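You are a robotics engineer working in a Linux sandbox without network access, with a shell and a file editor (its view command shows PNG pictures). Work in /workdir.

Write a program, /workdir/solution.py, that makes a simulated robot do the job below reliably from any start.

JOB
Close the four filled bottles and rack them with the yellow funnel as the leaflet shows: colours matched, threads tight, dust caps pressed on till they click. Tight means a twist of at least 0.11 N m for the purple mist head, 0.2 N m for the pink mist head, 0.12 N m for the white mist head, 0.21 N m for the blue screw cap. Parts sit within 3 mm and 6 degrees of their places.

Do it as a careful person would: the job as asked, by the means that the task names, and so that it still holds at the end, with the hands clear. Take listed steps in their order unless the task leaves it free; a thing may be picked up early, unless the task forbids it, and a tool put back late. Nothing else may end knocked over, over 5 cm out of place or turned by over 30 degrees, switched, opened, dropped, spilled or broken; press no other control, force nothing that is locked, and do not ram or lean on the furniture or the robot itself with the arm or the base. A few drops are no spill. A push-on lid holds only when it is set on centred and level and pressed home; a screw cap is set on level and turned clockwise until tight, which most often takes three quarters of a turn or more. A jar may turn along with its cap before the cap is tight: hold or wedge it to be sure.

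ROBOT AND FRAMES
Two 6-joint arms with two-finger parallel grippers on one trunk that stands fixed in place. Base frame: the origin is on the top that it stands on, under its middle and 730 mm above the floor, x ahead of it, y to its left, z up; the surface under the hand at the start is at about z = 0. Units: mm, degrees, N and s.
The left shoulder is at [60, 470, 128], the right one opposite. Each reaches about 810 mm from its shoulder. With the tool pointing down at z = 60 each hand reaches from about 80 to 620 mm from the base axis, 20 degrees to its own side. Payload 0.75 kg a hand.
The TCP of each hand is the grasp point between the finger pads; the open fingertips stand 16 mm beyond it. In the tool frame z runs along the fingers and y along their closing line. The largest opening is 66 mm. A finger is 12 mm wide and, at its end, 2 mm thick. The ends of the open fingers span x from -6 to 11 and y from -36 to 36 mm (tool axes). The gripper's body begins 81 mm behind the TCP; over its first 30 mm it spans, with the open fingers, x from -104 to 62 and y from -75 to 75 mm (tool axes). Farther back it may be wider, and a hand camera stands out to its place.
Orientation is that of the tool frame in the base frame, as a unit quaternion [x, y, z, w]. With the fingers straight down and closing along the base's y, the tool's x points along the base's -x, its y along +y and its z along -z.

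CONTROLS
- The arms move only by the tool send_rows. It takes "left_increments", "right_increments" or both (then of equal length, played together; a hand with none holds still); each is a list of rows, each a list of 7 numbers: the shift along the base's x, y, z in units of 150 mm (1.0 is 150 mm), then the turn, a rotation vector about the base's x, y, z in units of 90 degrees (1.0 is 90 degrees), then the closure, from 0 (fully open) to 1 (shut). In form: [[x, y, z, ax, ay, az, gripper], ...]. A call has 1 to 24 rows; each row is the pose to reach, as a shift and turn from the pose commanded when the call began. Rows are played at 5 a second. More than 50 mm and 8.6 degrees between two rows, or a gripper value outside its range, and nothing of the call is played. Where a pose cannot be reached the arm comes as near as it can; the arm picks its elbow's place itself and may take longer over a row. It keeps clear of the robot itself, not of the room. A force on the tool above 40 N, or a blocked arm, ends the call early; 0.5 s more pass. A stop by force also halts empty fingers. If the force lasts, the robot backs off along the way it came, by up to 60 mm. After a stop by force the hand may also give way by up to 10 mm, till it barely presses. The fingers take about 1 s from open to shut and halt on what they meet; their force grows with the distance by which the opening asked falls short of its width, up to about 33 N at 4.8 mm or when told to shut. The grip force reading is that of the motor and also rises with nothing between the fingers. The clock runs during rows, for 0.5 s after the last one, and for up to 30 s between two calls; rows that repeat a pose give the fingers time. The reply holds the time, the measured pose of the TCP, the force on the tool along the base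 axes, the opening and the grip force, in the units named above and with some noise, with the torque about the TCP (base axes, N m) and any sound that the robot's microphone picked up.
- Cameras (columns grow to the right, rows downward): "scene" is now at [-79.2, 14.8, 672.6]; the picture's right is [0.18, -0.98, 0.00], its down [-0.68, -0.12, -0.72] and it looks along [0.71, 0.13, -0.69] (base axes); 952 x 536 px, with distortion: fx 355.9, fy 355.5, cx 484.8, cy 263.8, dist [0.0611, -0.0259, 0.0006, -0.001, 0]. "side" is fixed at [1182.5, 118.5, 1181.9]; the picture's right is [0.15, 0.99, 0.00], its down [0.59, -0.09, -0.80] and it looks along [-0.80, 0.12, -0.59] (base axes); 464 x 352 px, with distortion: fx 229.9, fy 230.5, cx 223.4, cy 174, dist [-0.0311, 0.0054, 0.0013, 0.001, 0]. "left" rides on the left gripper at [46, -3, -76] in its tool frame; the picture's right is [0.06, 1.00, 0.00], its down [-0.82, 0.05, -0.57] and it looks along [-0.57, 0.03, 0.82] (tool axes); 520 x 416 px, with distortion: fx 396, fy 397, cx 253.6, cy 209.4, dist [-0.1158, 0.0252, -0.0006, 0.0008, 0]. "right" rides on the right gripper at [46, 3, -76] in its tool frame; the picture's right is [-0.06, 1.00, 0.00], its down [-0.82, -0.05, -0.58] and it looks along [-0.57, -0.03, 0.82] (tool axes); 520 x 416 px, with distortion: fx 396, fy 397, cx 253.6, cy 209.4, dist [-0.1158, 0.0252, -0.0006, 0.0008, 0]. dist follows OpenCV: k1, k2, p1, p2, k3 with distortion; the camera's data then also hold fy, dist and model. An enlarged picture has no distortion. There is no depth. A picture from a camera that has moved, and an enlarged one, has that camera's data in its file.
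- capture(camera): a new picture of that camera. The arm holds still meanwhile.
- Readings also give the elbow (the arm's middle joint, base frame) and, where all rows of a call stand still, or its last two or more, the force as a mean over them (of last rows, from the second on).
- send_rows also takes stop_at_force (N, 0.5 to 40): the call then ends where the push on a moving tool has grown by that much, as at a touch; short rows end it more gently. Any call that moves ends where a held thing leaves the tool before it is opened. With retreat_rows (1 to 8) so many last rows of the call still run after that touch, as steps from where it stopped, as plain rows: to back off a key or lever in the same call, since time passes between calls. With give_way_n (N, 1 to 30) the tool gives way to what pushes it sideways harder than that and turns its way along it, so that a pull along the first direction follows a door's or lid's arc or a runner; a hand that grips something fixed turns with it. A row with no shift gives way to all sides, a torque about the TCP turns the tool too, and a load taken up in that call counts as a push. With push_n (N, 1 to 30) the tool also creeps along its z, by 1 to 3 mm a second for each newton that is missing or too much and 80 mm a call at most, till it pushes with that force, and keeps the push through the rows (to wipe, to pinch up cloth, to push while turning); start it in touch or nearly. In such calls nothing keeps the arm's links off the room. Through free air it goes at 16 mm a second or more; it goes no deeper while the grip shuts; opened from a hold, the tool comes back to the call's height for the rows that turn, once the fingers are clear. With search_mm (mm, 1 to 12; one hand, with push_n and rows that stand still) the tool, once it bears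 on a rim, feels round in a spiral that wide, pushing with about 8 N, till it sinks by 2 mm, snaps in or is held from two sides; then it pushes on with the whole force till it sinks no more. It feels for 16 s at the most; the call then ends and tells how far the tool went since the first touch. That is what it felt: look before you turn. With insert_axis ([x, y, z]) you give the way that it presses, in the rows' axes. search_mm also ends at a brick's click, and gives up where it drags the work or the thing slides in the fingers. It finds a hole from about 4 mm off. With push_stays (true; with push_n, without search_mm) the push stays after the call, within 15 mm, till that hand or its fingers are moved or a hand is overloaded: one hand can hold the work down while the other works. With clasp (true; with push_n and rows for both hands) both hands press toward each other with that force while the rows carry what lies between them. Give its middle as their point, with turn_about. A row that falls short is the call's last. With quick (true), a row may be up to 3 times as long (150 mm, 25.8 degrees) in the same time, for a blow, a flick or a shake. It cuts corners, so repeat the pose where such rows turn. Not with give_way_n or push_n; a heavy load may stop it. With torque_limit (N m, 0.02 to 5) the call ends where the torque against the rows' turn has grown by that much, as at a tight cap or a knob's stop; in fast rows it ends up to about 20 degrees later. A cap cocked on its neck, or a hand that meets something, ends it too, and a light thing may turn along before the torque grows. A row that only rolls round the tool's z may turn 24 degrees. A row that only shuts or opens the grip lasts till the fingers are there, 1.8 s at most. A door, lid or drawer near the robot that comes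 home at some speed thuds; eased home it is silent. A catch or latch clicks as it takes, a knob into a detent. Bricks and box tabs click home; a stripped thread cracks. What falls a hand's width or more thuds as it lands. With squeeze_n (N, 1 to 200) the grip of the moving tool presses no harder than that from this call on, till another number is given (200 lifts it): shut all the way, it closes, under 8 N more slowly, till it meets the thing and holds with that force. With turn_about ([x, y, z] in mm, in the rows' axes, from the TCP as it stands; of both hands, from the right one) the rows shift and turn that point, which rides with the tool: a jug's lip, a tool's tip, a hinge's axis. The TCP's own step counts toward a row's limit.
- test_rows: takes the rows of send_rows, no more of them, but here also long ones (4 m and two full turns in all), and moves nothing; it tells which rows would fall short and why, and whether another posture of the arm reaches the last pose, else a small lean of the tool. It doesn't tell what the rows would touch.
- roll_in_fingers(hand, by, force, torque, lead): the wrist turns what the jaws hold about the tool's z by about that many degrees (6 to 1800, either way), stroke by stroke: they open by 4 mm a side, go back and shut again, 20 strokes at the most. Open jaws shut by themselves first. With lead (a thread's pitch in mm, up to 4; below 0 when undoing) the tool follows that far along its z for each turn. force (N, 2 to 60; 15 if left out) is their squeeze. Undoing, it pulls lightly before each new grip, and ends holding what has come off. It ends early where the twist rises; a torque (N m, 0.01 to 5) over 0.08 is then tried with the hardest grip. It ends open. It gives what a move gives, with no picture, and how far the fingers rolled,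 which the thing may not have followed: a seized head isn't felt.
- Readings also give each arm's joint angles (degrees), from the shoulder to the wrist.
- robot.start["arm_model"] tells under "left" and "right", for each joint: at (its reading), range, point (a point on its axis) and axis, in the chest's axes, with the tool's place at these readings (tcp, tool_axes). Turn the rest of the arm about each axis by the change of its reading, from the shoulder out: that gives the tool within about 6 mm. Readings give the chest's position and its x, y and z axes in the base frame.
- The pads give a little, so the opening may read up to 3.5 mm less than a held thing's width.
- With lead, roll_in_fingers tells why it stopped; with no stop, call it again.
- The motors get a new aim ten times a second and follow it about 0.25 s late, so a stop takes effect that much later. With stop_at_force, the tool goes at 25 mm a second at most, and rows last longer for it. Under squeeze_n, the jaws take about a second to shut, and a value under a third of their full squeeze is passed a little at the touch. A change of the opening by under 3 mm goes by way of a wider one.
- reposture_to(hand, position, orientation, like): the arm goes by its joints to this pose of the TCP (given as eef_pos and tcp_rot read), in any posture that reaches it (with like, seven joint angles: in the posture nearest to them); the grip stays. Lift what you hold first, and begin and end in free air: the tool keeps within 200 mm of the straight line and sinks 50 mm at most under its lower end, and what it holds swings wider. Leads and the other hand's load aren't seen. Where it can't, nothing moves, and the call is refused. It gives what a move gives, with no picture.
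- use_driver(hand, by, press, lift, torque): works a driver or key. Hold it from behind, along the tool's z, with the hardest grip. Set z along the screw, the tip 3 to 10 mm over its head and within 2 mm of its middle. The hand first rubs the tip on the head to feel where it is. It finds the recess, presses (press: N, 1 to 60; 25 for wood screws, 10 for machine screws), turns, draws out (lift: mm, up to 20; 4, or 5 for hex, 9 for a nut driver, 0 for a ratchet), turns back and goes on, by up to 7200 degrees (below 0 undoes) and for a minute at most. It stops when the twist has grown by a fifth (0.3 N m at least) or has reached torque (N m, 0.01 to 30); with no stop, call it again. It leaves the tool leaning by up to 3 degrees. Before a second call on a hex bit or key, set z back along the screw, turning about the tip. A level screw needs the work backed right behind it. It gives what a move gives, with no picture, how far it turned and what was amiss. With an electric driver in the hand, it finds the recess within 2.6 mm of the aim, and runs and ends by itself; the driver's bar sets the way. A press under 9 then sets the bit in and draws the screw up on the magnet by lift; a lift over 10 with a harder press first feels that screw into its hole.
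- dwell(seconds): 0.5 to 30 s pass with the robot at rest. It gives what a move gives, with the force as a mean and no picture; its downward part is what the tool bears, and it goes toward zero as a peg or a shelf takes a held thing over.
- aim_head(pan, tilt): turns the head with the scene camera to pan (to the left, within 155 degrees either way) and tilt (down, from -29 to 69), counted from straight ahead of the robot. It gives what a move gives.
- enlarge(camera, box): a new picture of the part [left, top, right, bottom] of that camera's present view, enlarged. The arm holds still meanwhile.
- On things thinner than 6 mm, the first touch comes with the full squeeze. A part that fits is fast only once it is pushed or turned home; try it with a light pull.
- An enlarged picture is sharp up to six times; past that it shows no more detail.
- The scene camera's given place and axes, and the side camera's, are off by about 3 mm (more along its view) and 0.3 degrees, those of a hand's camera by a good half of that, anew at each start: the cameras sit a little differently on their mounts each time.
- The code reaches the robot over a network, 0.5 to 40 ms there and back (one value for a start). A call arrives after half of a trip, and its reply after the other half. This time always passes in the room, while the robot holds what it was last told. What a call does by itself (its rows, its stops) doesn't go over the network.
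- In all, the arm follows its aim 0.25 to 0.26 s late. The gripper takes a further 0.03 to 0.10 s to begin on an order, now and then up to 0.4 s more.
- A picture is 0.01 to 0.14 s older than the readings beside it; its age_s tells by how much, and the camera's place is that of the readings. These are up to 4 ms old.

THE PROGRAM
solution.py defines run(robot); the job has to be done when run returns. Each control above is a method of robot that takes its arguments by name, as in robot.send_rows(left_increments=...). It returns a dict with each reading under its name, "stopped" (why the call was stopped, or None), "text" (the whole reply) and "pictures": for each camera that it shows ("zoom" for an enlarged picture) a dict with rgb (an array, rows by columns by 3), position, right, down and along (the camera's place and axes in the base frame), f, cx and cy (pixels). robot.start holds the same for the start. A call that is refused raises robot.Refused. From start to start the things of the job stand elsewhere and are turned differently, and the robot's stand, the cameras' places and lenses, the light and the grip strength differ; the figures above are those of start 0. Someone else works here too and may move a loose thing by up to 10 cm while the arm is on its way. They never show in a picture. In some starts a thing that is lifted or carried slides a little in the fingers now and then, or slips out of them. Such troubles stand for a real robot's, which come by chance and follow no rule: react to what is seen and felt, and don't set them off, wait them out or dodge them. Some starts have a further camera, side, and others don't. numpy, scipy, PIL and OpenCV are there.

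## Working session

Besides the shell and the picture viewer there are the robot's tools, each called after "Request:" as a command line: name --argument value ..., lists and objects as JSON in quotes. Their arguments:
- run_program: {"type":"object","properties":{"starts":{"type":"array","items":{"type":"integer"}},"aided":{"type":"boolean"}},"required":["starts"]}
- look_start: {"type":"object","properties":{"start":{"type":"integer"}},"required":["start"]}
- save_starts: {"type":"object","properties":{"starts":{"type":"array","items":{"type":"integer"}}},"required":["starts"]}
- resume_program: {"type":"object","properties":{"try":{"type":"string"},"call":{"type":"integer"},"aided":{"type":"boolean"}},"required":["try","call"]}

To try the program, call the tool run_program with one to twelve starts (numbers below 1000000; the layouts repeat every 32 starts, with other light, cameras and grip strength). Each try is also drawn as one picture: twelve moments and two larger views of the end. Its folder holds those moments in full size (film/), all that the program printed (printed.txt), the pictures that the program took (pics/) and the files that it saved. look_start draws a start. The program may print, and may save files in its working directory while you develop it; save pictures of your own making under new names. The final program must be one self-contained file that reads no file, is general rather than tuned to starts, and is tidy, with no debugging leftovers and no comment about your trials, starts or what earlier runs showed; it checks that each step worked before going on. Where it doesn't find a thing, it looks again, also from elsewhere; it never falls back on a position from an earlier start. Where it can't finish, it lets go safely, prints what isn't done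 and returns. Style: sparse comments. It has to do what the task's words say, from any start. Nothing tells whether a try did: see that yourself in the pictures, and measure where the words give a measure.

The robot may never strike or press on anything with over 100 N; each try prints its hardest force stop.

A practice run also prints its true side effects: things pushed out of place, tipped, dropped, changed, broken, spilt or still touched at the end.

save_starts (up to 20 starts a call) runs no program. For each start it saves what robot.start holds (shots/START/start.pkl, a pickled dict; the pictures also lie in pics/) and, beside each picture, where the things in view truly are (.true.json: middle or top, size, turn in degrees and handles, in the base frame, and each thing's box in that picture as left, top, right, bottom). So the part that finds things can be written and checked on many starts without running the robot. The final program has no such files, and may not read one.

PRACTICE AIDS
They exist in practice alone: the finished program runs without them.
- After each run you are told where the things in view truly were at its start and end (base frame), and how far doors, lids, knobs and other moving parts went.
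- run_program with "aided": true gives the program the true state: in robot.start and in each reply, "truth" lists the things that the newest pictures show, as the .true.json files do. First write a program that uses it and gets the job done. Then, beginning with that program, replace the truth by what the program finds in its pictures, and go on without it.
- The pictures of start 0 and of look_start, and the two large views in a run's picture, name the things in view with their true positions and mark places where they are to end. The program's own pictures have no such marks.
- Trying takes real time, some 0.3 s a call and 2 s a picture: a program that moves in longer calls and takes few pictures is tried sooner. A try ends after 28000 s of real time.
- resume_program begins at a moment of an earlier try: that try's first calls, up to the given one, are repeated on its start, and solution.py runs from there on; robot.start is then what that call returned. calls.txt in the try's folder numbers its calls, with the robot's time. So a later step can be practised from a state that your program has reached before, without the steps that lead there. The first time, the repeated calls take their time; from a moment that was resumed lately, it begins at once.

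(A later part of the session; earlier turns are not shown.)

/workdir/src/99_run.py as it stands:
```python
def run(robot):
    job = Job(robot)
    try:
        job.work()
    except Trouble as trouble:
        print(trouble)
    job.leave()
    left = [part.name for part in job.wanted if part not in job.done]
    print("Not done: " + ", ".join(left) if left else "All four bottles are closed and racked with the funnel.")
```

View /tmp/a.jpg

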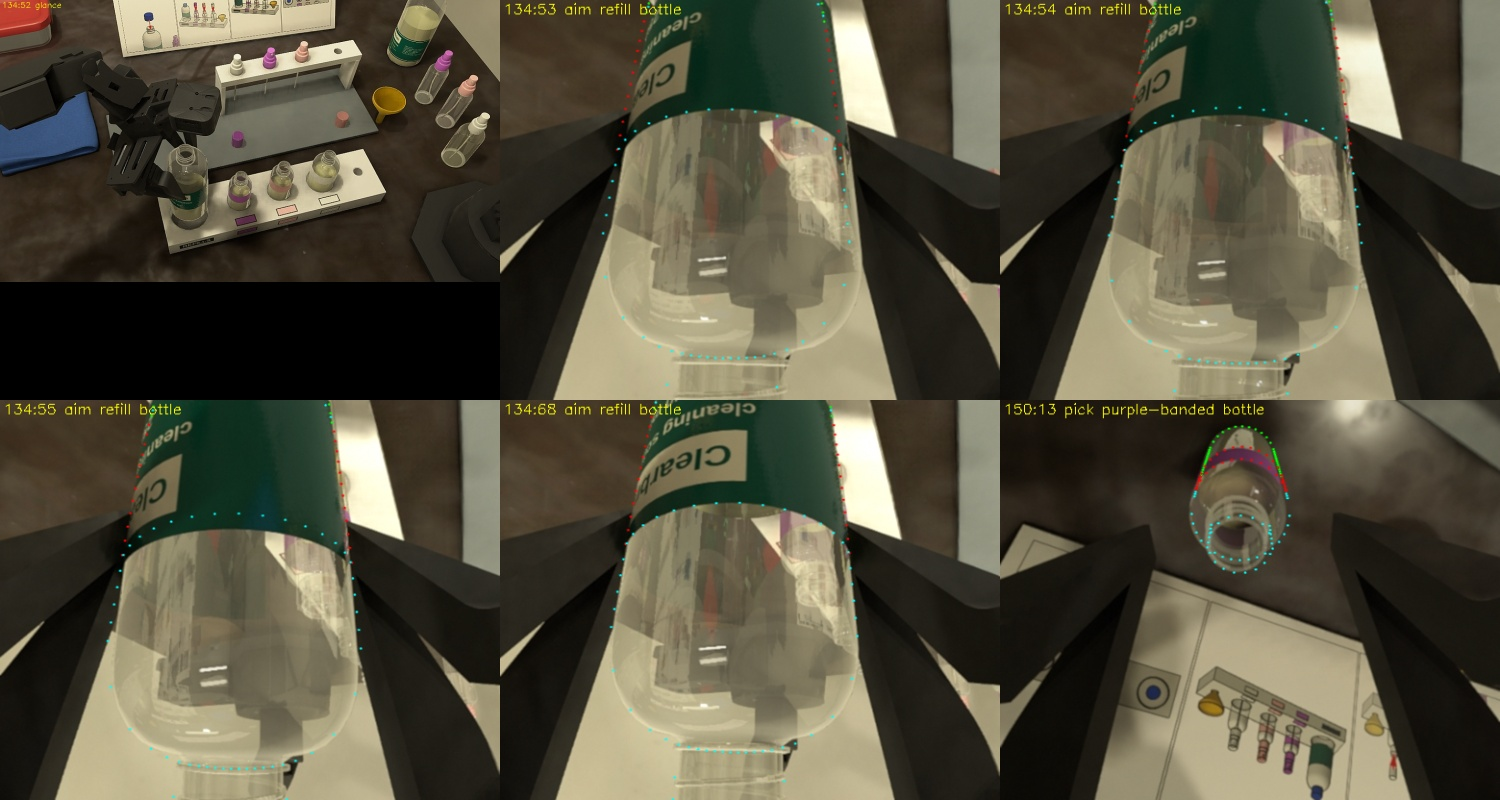

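```bash
cd /workdir && ls && wc -l src/* && cat build.sh && cat src/00_head.py src/10_arm.py src/20_view.py
```

```text
__pycache__
build.sh
dev
pics
py
runs
shots
solution.py
src
start0
    75 src/00_head.py
   158 src/10_arm.py
   292 src/20_view.py
   224 src/25_parts.py
   248 src/30_bot.py
   128 src/40_look.py
   414 src/45_find.py
   248 src/50_hands.py
   279 src/60_job.py
     9 src/99_run.py
  2075 total
#!/bin/bash
cd /workdir; cat src/[0-8]*.py ${@:-src/99_run.py} > solution.py; cat src/[0-8]*.py > dev/core.py; python3 -m py_compile solution.py
"""Racks and closes four bottles in the leaflet's order. Units: mm, radians, N."""
import collections
import itertools

import cv2
import numpy as np
from scipy.linalg import eigh
from scipy.sparse.csgraph import dijkstra
from scipy.spatial import cKDTree
from scipy.spatial.transform import Rotation

UP = np.array([0.0, 0.0, 1.0])
DOWN = np.diag([-1.0, 1.0, -1.0])
rad = np.radians


class Trouble(Exception):
    """A step did not work."""


class Lost(Trouble):
    """A part is not where it should be."""


def norm(v):
    return np.linalg.norm(v, axis=-1)


def unit(v):
    v = np.asarray(v, float)
    return v / (norm(v)[..., None] + 1e-12)


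def vec(*v):
    return np.array(v, float)


def flip(R):
    return np.swapaxes(R, -1, -2)


def apply(R, v):
    return (R @ np.asarray(v, float)[..., None])[..., 0]


def turn(w):
    w = np.array(w, float)
    return Rotation.from_rotvec(w.reshape(-1, 3)).as_matrix().reshape(w.shape + (3,))


def turn_of(R):
    return Rotation.from_matrix(R.reshape(-1, 3, 3)).as_rotvec().reshape(R.shape[:-1])


def about(axis, angle):
    angle = np.asarray(angle, float)
    i, j = (axis + 1) % 3, (axis + 2) % 3
    R = np.zeros(angle.shape + (3, 3))
    R[..., axis, axis] = 1
    R[..., i, i] = R[..., j, j] = np.cos(angle)
    R[..., j, i] = np.sin(angle)
    R[..., i, j] = -R[..., j, i]
    return R


def swing(a, b):
    """The least rotation that takes direction a to direction b."""
    w = np.cross(a, b)
    return turn(unit(w) * np.arctan2(norm(w), np.sum(a * b, -1))[..., None])


def angle_between(a, b):
    return np.degrees(np.arccos(np.clip(np.sum(unit(a) * unit(b), -1), -1, 1)))


# ---------------------------------------------------------------- arms

JOINTS = [0, 1, 3, 4, 5, 6]
# Expected size of each error: joint zeros, sag, camera place and turn, shoulder place and tilt, links.
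ERROR_SIZE = np.r_[rad([2, 2, 2, 4, 3, 4]), rad([0.15, 0.3, 1, 1]), [1.5] * 3, rad([0.2] * 3),
                   8, 8, 1, rad([0.2, 0.2]), 0.5, 0.5]
STIFFNESS = vec(4, 5.8, 4.2, 2.5, 3, 0.25) / rad(1)


class Arm:
    """Kinematics of one arm, with the errors of its readings learnt from its camera."""

    def __init__(self, name, start):
        self.name = name
        model = start["arm_model"][name]
        point, axis = np.array(model["point"])[JOINTS], np.array(model["axis"])[JOINTS]
        at = rad(model["at"])[JOINTS]
        self.shoulder = point[1] + start["chest position"]
        self.upper = np.linalg.norm(point[2] - point[1])
        self.fore = np.linalg.norm(point[4] - point[2])
        self.hand = np.linalg.norm(model["tcp"] - point[4])
        self.crank = np.arccos((point[2] - point[1])[2] / self.upper)
        self.crank *= np.sign(np.cross(UP, point[2] - point[1]) @ axis[1])
        self.crank -= at[1]
        self.limits = rad(model["range"])[JOINTS]
        self.errors = np.zeros(len(ERROR_SIZE))
        self.doubt = np.diag(ERROR_SIZE ** 2)
        self.sightings = []
        self.mounts = []
        self.closure = 0.0
        self.stickiness, self.heading = np.ones(6), np.zeros(6)
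        self.read(start)
        self.sense_command()
        self.held = self.hold = self.grip = self.origin = None
        self.note_mount(start["pictures"][name])

    def read(self, reply):
        self.read_p = np.array(reply[self.name + "_eef_pos"], float)
        self.read_R = Rotation.from_quat(reply[self.name + "_tcp_rot"]).as_matrix()
        self.q = self.solve(self.read_p, self.read_R)[0]
        self.gap = reply[self.name + "_finger_gap"]
        self.force = vec(*reply[self.name + "_wrist_force"])
        self.torque = vec(*reply[self.name + "_torque"])

    def sense_command(self):
        """Reckons what the motors are aiming at from how hard they work."""
        self.command = self.q - self.give(self.q)[1] - self.strain(self.q, self.force, self.torque)

    def note_mount(self, picture):
        axes = np.array([picture["right"], picture["down"], picture["along"]]).T
        self.mounts.append((self.read_R.T @ (picture["position"] - self.read_p), self.read_R.T @ axes))
        self.mount_p = np.mean([m[0] for m in self.mounts], 0)
        self.mount_R = Rotation.from_matrix([m[1] for m in self.mounts]).mean().as_matrix()

    def chain(self, q, longer=np.zeros(2)):
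        """Tool place and axes, elbow, wrist and the six joint axes for ideal joints."""
        R0 = about(2, q[..., 0])
        upper = apply(R0 @ about(1, q[..., 1] + self.crank), UP) * (self.upper + longer[..., :1])
        R2 = R0 @ about(1, q[..., 1] + q[..., 2])
        elbow = self.shoulder + upper
        wrist = elbow + R2[..., 2] * (self.fore + longer[..., 1:])
        R3 = R2 @ about(2, q[..., 3])
        R = R3 @ about(1, q[..., 4]) @ about(2, q[..., 5])
        axes = np.stack([R0[..., 2], R0[..., 1], R0[..., 1], R2[..., 2], R3[..., 1], R[..., 2]], -2)
        return wrist + R[..., 2] * self.hand, R, elbow, wrist, axes

    def solve(self, p, R):
        """Ideal joints for a tool pose, and how far (radians) they stay inside their limits."""
        w = p - R[..., 2] * self.hand - self.shoulder
        reach = (np.sum(w * w, -1) - self.upper ** 2 - self.fore ** 2) / (2 * self.upper * self.fore)
        bend = np.arccos(np.clip(reach, -1, 1))
        q0 = np.arctan2(w[..., 1], w[..., 0])
        q1 = (np.arctan2(norm(w[..., :2]), w[..., 2]) - self.crank
              - np.arctan2(self.fore * np.sin(bend), self.upper + self.fore * np.cos(bend)))
        q2 = bend + self.crank
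        M = flip(about(2, q0) @ about(1, q1 + q2)) @ R
        q = np.stack([q0, q1, q2, np.arctan2(M[..., 1, 2], M[..., 0, 2]),
                      np.arccos(np.clip(M[..., 2, 2], -1, 1)), np.arctan2(M[..., 2, 1], -M[..., 2, 0])], -1)
        room = np.minimum(q - self.limits[:, 0], self.limits[:, 1] - q).min(-1)
        return q, np.minimum(np.minimum(room, q[..., 4] - rad(15)), bend - rad(14))

    def moments(self, q):
        """Rough gravity torques on shoulder, elbow, forearm roll and wrist."""
        p, R, elbow, wrist, axes = self.chain(q)
        weights = [(8, (self.shoulder + elbow) / 2), (8.5, (elbow + wrist) / 2), (8.5, p + apply(R, [0, 0, -100]))]
        out = []
        for j, pivot, first in (1, self.shoulder, 0), (2, elbow, 1), (3, wrist, 2), (4, wrist, 2):
            out.append(sum(w * np.sum(np.cross(UP, c - pivot) * axes[..., j, :], -1) for w, c in weights[first:]))
        return np.stack(out, -1) / 1000

    def give(self, q):
        """How far each joint sticks behind its command, and how far it droops."""
        load = np.insert(self.moments(q), [0, 4], 0, -1)
        stick = vec(0.18, 0.5, 0.42, 0.13, 0.21, 0.2) + vec(0, 0.09, 0, 0.1, 0, 0) * np.abs(load)
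        return rad(stick * self.stickiness), rad(vec(0, 0.155, 0.08, 0.45, 0.1, 0) * load)

    def strain(self, q, force, torque=np.zeros(3)):
        """How far the commands must lie beyond the joints for the tool to push like this."""
        p, _, elbow, wrist, axes = self.chain(q)
        pivots = np.stack(np.broadcast_arrays(self.shoulder, self.shoulder, elbow, wrist, wrist, wrist), -2)
        return np.sum(axes * (np.cross(p[..., None, :] - pivots, force) / 1000 + torque), -1) / STIFFNESS

    def true(self, q, errors=None):
        """Where the tool really is when the joints read q."""
        e = self.errors if errors is None else errors
        sag = np.insert(e[..., 6:10] * (self.moments(q) - [4.5, 3.5, 0, 0]), [0, 4], 0, -1)
        p, R = self.chain(q + e[..., :6] + sag, e[..., 21:23])[:2]
        lean = turn(np.insert(e[..., 19:21], 2, 0, -1))
        return self.shoulder + e[..., 16:19] + apply(lean, p - self.shoulder), lean @ R

    def camera(self, q, errors=None):
        e = self.errors if errors is None else errors
        p, R = self.true(q, e)
        return p + apply(R, self.mount_p + e[..., 10:13]), R @ turn(e[..., 13:16]) @ self.mount_R

    def pose(self):
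        return self.true(self.q)

    def joints_for(self, p, R):
        """Readings at which the tool really is at this pose, and the room left to the limits."""
        aim_p, aim_R = p, R
        for _ in range(4):
            q, room = self.solve(aim_p, aim_R)
            got_p, got_R = self.true(q)
            aim_p, aim_R = self.chain(q)[:2]
            aim_p, aim_R = aim_p + p - got_p, R @ flip(got_R) @ aim_R
        q, room = self.solve(aim_p, aim_R)
        return q, np.where(norm(self.true(q)[0] - p) < 1, room, -1)

    def camera_slopes(self, q):
        steps = np.diag(ERROR_SIZE * 1e-2)[:, None]
        p, R = self.camera(q)
        dp, dR = self.camera(q, self.errors + steps)
        slopes = np.concatenate([dp - p, turn_of(dR @ flip(R))], -1) / (ERROR_SIZE * 1e-2)[:, None, None]
        return p, R, slopes.transpose(1, 2, 0)

    def camera_doubt(self):
        J = self.camera_slopes(self.q[None])[2][0]
        return J @ self.doubt @ J.T

    def learn(self, p, R, information):
        """Refits the errors with one more measured camera pose."""
        slop = np.diag([0.3 ** 2] * 3 + [rad(0.06) ** 2] * 3)
        weight = np.linalg.solve(np.eye(6) + information @ slop, information)
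        self.sightings.append((self.q, p, R, weight))
        q, seen_p, seen_R, weights = (np.array(v) for v in zip(*self.sightings))
        prior = np.diag(ERROR_SIZE ** -2.0)
        for step in range(5):
            p, R, J = self.camera_slopes(q)
            miss = np.concatenate([seen_p - p, turn_of(seen_R @ flip(R))], -1)
            misfit = np.einsum("ni,nij,nj->n", miss, weights, miss)
            if step < 2:
                misfit[-1] = 0
            JW = flip(J) @ (weights / (1 + misfit / 20)[:, None, None])
            self.doubt = np.linalg.inv((JW @ J).sum(0) + prior)
            self.errors = self.errors + self.doubt @ (apply(JW, miss).sum(0) - prior @ self.errors)


# ---------------------------------------------------------------- pictures and landmarks

class View:
    """A picture with its camera's pose; R has the columns right, down and along."""

    def __init__(self, picture):
        self.rgb = np.asarray(picture["rgb"])
        self.p = np.array(picture["position"], float)
        self.R = Rotation.from_matrix(np.array([picture["right"], picture["down"], picture["along"]]).T).as_matrix()
        self.f = vec(picture["f"], picture.get("fy", picture["f"]))
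        self.c = vec(picture["cx"], picture["cy"]) - 0.5
        self.dist = np.array(picture.get("dist", np.zeros(5)), float)
        self.size = vec(*self.rgb.shape[1::-1])
        self.soft = cv2.GaussianBlur(self.rgb.astype("f4"), (0, 0), 0.7)
        self.grey = self.soft.mean(2)
        self.blocked = np.zeros(self.rgb.shape[:2], "f4")
        self.tones, self.paints = None, {}

    def pixel(self, X, p=None, R=None):
        Y = (X - (self.p if p is None else p)) @ (self.R if R is None else R)
        x, y = np.moveaxis(np.clip(Y[..., :2] / np.maximum(Y[..., 2:], 1), -1.6, 1.6), -1, 0)
        k1, k2, p1, p2 = self.dist[:4]
        r = x * x + y * y
        k = 1 + k1 * r + k2 * r * r
        return np.stack([x * k + 2 * p1 * x * y + p2 * (r + 2 * x * x),
                         y * k + p1 * (r + 2 * y * y) + 2 * p2 * x * y], -1) * self.f + self.c

    def ray(self, u):
        K = np.array([[self.f[0], 0, self.c[0]], [0, self.f[1], self.c[1]], [0, 0, 1]])
        x = cv2.undistortPoints(np.reshape(u, (-1, 1, 2)).astype(float), K, self.dist)[:, 0]
        return unit(np.c_[x, np.ones(len(x))] @ self.R.T).reshape(np.shape(u)[:-1] + (3,))

    def at_height(self, u, z):
        d = self.ray(u)
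        return self.p + d * ((z - self.p[2]) / np.minimum(d[..., 2], -1e-3))[..., None]

    def sees(self, u):
        return sample(self.blocked, u, 1.0) < 0.01

    def scale(self, X):
        """Pixels to the millimetre at these points."""
        return self.f[0] / np.maximum((X - self.p) @ self.R[:, 2], 10)

    def paint(self, colour):
        """For each pixel and each paint of a part of this colour, how alike they look."""
        if colour not in self.paints:
            own, liquid = likeness(self.tones, colour), likeness(self.tones, "liquid")
            self.paints[colour] = np.dstack([0 * own, own, liquid])
        return self.paints[colour]

    def block(self, points):
        cv2.fillConvexPoly(self.blocked, cv2.convexHull(self.pixel(points).reshape(-1, 2).astype("i4")), 1.0)


def ramp(x, zero, one):
    return np.clip((x - zero) / (one - zero), 0, 1)


def likeness(tones, colour):
    light, red, blue = cv2.split(tones)
    if colour == "purple":
        return ramp(np.minimum(red, blue), 0.1, 0.3)
    if colour == "pink":
        return ramp(red + 0.9 * blue, 0.11, 0.19) * ramp(blue, 0.2, 0.08) * ramp(light, -1.4, -1)
    if colour == "blue":
        return ramp(blue, 0.12, 0.35) * ramp(red, 0, -0.12)
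    if colour == "yellow":
        return ramp(blue, -0.5, -1)
    if colour == "green":
        return ramp(red, -0.08, -0.25) * ramp(blue, 0.25, 0.1)
    if colour == "label":
        return np.maximum(likeness(tones, "green"), likeness(tones, "liquid"))
    if colour == "liquid":
        return (ramp(blue + 0.8 * red, -0.06, -0.14) * ramp(blue, -0.7, -0.5) * ramp(red, -0.12, -0.04)
                * ramp(light, -1.1, -0.8))
    warm = np.maximum(ramp(red - blue, 0.025, 0.06), ramp(light, 0.25, 0.4))
    return warm * ramp(np.abs(red), 0.115, 0.08) * ramp(np.abs(blue), 0.2, 0.15) * ramp(light, -0.9, -0.5)


def sample(image, u, outside=np.nan):
    flat = u.reshape(-1, 2).astype("f4")
    count = len(flat)
    flat = np.concatenate([flat, np.zeros((-count % 512 + 512, 2), "f4")]).reshape(-1, 512, 2)
    out = cv2.remap(image, flat, None, cv2.INTER_LINEAR, borderMode=cv2.BORDER_CONSTANT, borderValue=(outside,) * 4)
    return out.reshape((-1,) + image.shape[2:])[:count].reshape(u.shape[:-1] + image.shape[2:])


def outline(x0, x1, y0, y1, z, step=5, bright=1):
    """Edge samples of a level rectangle: point, direction to the bright side, direction along."""
    out = []
    for x in np.arange(x0 + step / 2, x1, step):
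        out += [((x, y0, z), (0, bright, 0), (1, 0, 0)), ((x, y1, z), (0, -bright, 0), (1, 0, 0))]
    for y in np.arange(y0 + step / 2, y1, step):
        out += [((x0, y, z), (bright, 0, 0), (0, 1, 0)), ((x1, y, z), (-bright, 0, 0), (0, 1, 0))]
    return np.array(out, float)


def hole(x, y, z, radius):
    out = about(2, np.linspace(0, 2 * np.pi, int(radius) + 8, endpoint=False))
    return np.stack([out[:, :, 0] * radius + (x, y, z), out[:, :, 0], out[:, :, 1]], 1)


class Fixture:
    """A rigid landmark that stands on the table: its edges and boxes in its own frame."""

    def __init__(self, edges, boxes, lean=0.0):
        self.own_edges = np.concatenate(edges)
        self.lean = about(1, lean)
        self.boxes = [(vec(*b[::2]), vec(*b[1::2])) for b in boxes]
        self.place(np.zeros(3))

    def place(self, pose):
        self.pose = pose
        self.p, self.R = vec(pose[0], pose[1], 0), about(2, pose[2]) @ self.lean
        self.edges = self.own_edges @ self.R.T
        self.edges[:, 0] += self.p

    def point(self, *own):
        return self.p + self.R @ vec(*own)

    def own(self, X):
        return (X - self.p) @ self.R

    def bounds(self):
        corners = vec(*[c for box in self.boxes for c in itertools.product(*zip(*box))]) @ self.R.T + self.p
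        return corners.min(0), corners.max(0)

    def distance(self, X):
        X = self.own(X)
        gaps = [np.maximum(lo - X, X - hi) for lo, hi in self.boxes]
        return np.min([norm(np.maximum(g, 0)) + np.minimum(g.max(-1), 0) for g in gaps], 0)

    def hides(self, X, eye, margin=0.0):
        X = self.own(X)
        X, d = np.moveaxis(X, -1, 0).copy(), np.moveaxis(self.own(eye) - X + 1e-9, -1, 0).copy()
        hidden = np.zeros(X.shape[1:], bool)
        for lo, hi in self.boxes:
            enter, leave = 0, 1
            for k in range(3):
                a, b = (lo[k] - margin - X[k]) / d[k], (hi[k] + margin - X[k]) / d[k]
                enter, leave = np.maximum(enter, np.minimum(a, b)), np.minimum(leave, np.maximum(a, b))
            hidden |= enter < leave
        return hidden


RACK_HOLES = {"label": (125, 27.5), "purple": (50, 16.6), "pink": (-12, 16.6), "white": (-78, 19.7),
              "yellow": (-140, 6.5)}
STAND_HOLES = 0, -55, -110, -175


def make_rack():
    labels = [outline(-36, -24, y - 15, y + 15, 32, 4, -1) for y in (50, -12, -78)]
    holes = [hole(4, y, 31.3, radius + 0.6) for y, radius in RACK_HOLES.values()]
    return Fixture([outline(-40, 40, -165, 165, 32)] + labels + holes, [(-40, 40, -165, 165, 0, 32)])


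def make_board():
    edges = [outline(-74.5, 74.5, -219.7, 219.7, 7.4, 6), outline(22, 58, -210, 30, 93.8)]
    return Fixture(edges, [(-75, 75, -220, 220, 0, 8), (22, 58, -210, 30, 82, 94),
                           (22, 58, 22, 30, 0, 82), (22, 58, -210, -202, 0, 82)])


def make_leaflet():
    return Fixture([outline(0, 300, -210, 210, 0, 12)], [(0, 300, -210, 210, -12, 0)], rad(-61))


def edge_normals(view, edges, p=None, R=None):
    X, bright, along = edges[:, 0], edges[:, 1], edges[:, 2]
    u = view.pixel(X, p, R)
    n = unit((view.pixel(X + along, p, R) - u)[:, ::-1] * (1, -1))
    return u, n * np.sign(np.sum((view.pixel(X + bright, p, R) - u) * n, 1))[:, None]


def peak(slope, steps, reach, cap, favour=1.0):
    """Offset and height of the best peak in each row of slope."""
    slope = np.nan_to_num(slope, nan=1e6)
    is_peak = (slope[:, 1:-1] >= slope[:, 2:]) & (slope[:, 1:-1] > slope[:, :-2]) & (slope[:, 1:-1] < 1e5)
    worth = (np.minimum(slope, cap) * favour)[:, 1:-1] * np.exp(-0.5 * (steps[1:-1] / reach) ** 2)
    i = np.argmax(np.where(is_peak, worth, -1), 1) + 1
    rows = np.arange(len(slope))
    a, b, c = slope[rows, i - 1], slope[rows, i], slope[rows, i + 1]
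    shift = np.clip(0.5 * (a - c) / np.minimum(a - 2 * b + c, -1e-6), -1, 1)
    return steps[i] + shift * (steps[1] - steps[0]), np.where(is_peak[rows, i - 1], b, 0)


def edge_offsets(view, u, n, reach):
    steps = np.arange(-reach - 1, reach + 1.01, 0.5)
    profile = sample(view.grey, u[:, None] + n[:, None] * steps[:, None])
    level = np.nan_to_num(profile, nan=255).mean(1, keepdims=True) + 20
    offset, height = peak((profile[:, 2:] - profile[:, :-2]) / level, steps[1:-1], reach, 0.2)
    return offset, (height > 0.025) & view.sees(u + n * offset[:, None])


def robust_step(J, offset, scale, prior, pull, noise):
    step = np.zeros(J.shape[1])
    for _ in range(6):
        miss = offset - J @ step
        JW = J.T / (1 + (miss / scale) ** 2) ** 2 / noise ** 2
        step = np.linalg.solve(JW @ J + prior, JW @ offset + prior @ pull)
    return step, JW @ J, miss


def gradients(grey, blur):
    soft = cv2.GaussianBlur(np.log(grey + 25), (0, 0), blur)
    return np.dstack([cv2.Sobel(soft, cv2.CV_32F, 1, 0), cv2.Sobel(soft, cv2.CV_32F, 0, 1)]) / 8


def edge_support(slope, u, n):
    return np.clip(np.sum(sample(slope, u, 0) * n, -1), -0.02, 0.04)


def best_apart(scores, places, apart, count):
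    """Indices of the best scores whose places lie some way from each other."""
    scores, chosen = np.array(scores, float), []
    while len(chosen) < count and np.isfinite(scores.max()):
        chosen.append(scores.argmax())
        scores[norm(places - places[chosen[-1]]) < apart] = -np.inf
    return chosen


def likely_turns(view, edges):
    """Turns of the camera, up to some degrees, that lay the edges well on the picture."""
    slope = gradients(view.grey, 2.5) * (1 - view.blocked[..., None])
    u, n = edge_normals(view, edges)
    near = np.flatnonzero((u > -80).all(1) & (u < view.size + 80).all(1))[::3]
    pan = np.arange(-12, 12.1, 0.75)
    turns = rad(list(itertools.product(pan, pan, np.arange(-10, 10.1, 2))))
    R = view.R @ turn(turns)
    support = edge_support(slope, view.pixel(edges[near, 0], None, R), n[near]) @ (edges[near, 2, :2] ** 2)
    return R[best_apart(np.sqrt(support.clip(0)).sum(1), turns * (1, 1, 0.4), rad(2), 8)]


def locate_camera(view, edges, doubt, reaches):
    """Moves the view's camera till the edges fit. Gives the information gained, how many edges fit,
    how many should, and the share of the expected information that they give in the worst direction."""
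    prior, start_p, start_R = np.linalg.inv(doubt), view.expected[0], view.expected[1]
    for reach in reaches:
        u, n = edge_normals(view, edges)
        offset, good = edge_offsets(view, u, n, reach)
        steps = np.diag([0.1] * 3 + [1e-3] * 3)
        shifted = view.pixel(edges[:, 0], view.p + steps[:, None, :3], turn(steps[:, 3:]) @ view.R)
        J = np.sum((shifted - u) * n, 2).T / np.diag(steps)
        pull = np.r_[start_p - view.p, turn_of(start_R @ view.R.T)]
        step, information, miss = robust_step(J[good], offset[good], reach / 4, prior, pull, 1.0)
        view.p, view.R = view.p + step[:3], turn(step[3:]) @ view.R
    fitting, seen = J[good][np.abs(miss) < 0.7], J[view.sees(u)]
    share = eigh(fitting.T @ fitting + prior, seen.T @ seen + prior, eigvals_only=True)[0]
    return information, len(fitting), len(seen), share


def search_fixture(view, fixture, xs, ys):
    """Likely poses of a fixture from its edges, anywhere on a grid of places."""
    slope = gradients(view.grey, 2)
    places = vec(*itertools.product(xs, ys, [0]))
    poses, scores = [], []
    for yaw in rad(np.arange(-21, 21.1, 3)):
        fixture.place(vec(0, 0, yaw))
        edges = fixture.edges[::max(1, len(fixture.edges) // 50) | 1]
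        X = places[:, None] + edges[:, 0]
        u = view.pixel(X)
        n = unit(view.pixel(X + edges[:, 1]) - u)
        scores.append(np.sqrt((edge_support(slope, u, n) @ edges[:, 2, 1::-1] ** 2).clip(0)).sum(1))
        poses.append(places + UP * yaw)
    poses = np.concatenate(poses)
    return poses[best_apart(np.concatenate(scores), poses[:, :2], 20, 4)]


def fit_fixtures(view, fixtures, reaches, camera_doubt, hidden=lambda X: False):
    """Refines the fixtures' poses and the camera together; gives the share of each one's edges that fit."""
    sizes = np.r_[vec(3, 3, 3, *rad([0.3] * 3)) * camera_doubt, [20, 20, 0.2] * len(fixtures)]
    owner = np.concatenate([[k] * len(f.edges) for k, f in enumerate(fixtures)])
    shown = ~np.asarray(hidden(np.concatenate([f.edges[:, 0] for f in fixtures])))
    moved = np.zeros(len(sizes))
    for reach in reaches:
        edges = np.concatenate([f.edges for f in fixtures])
        X = edges[:, 0]
        u, n = edge_normals(view, edges)
        offset, good = edge_offsets(view, u, n, reach)
        good &= shown
        columns = [view.pixel(X, view.p + e[:3], turn(e[3:]) @ view.R) for e in np.diag(sizes[:6] * 0.01)]
        for k, f in enumerate(fixtures):
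            for shift in (0.2, 0, 0), (0, 0.2, 0), np.cross(UP, X - f.p) * 0.002:
                columns.append(view.pixel(X + (owner == k)[:, None] * shift))
        J = np.sum((np.array(columns) - u) * n, 2).T / (sizes * 0.01)
        step, _, miss = robust_step(J[good], offset[good], reach / 4, np.diag(sizes ** -2.0), -moved, 1.0)
        moved += step
        view.p, view.R = view.p + step[:3], turn(step[3:6]) @ view.R
        for k, f in enumerate(fixtures):
            f.place(f.pose + step[6 + 3 * k:9 + 3 * k])
    return [np.sum((np.abs(miss) < 0.8) & (owner[good] == k)) / len(f.edges) for k, f in enumerate(fixtures)]
```

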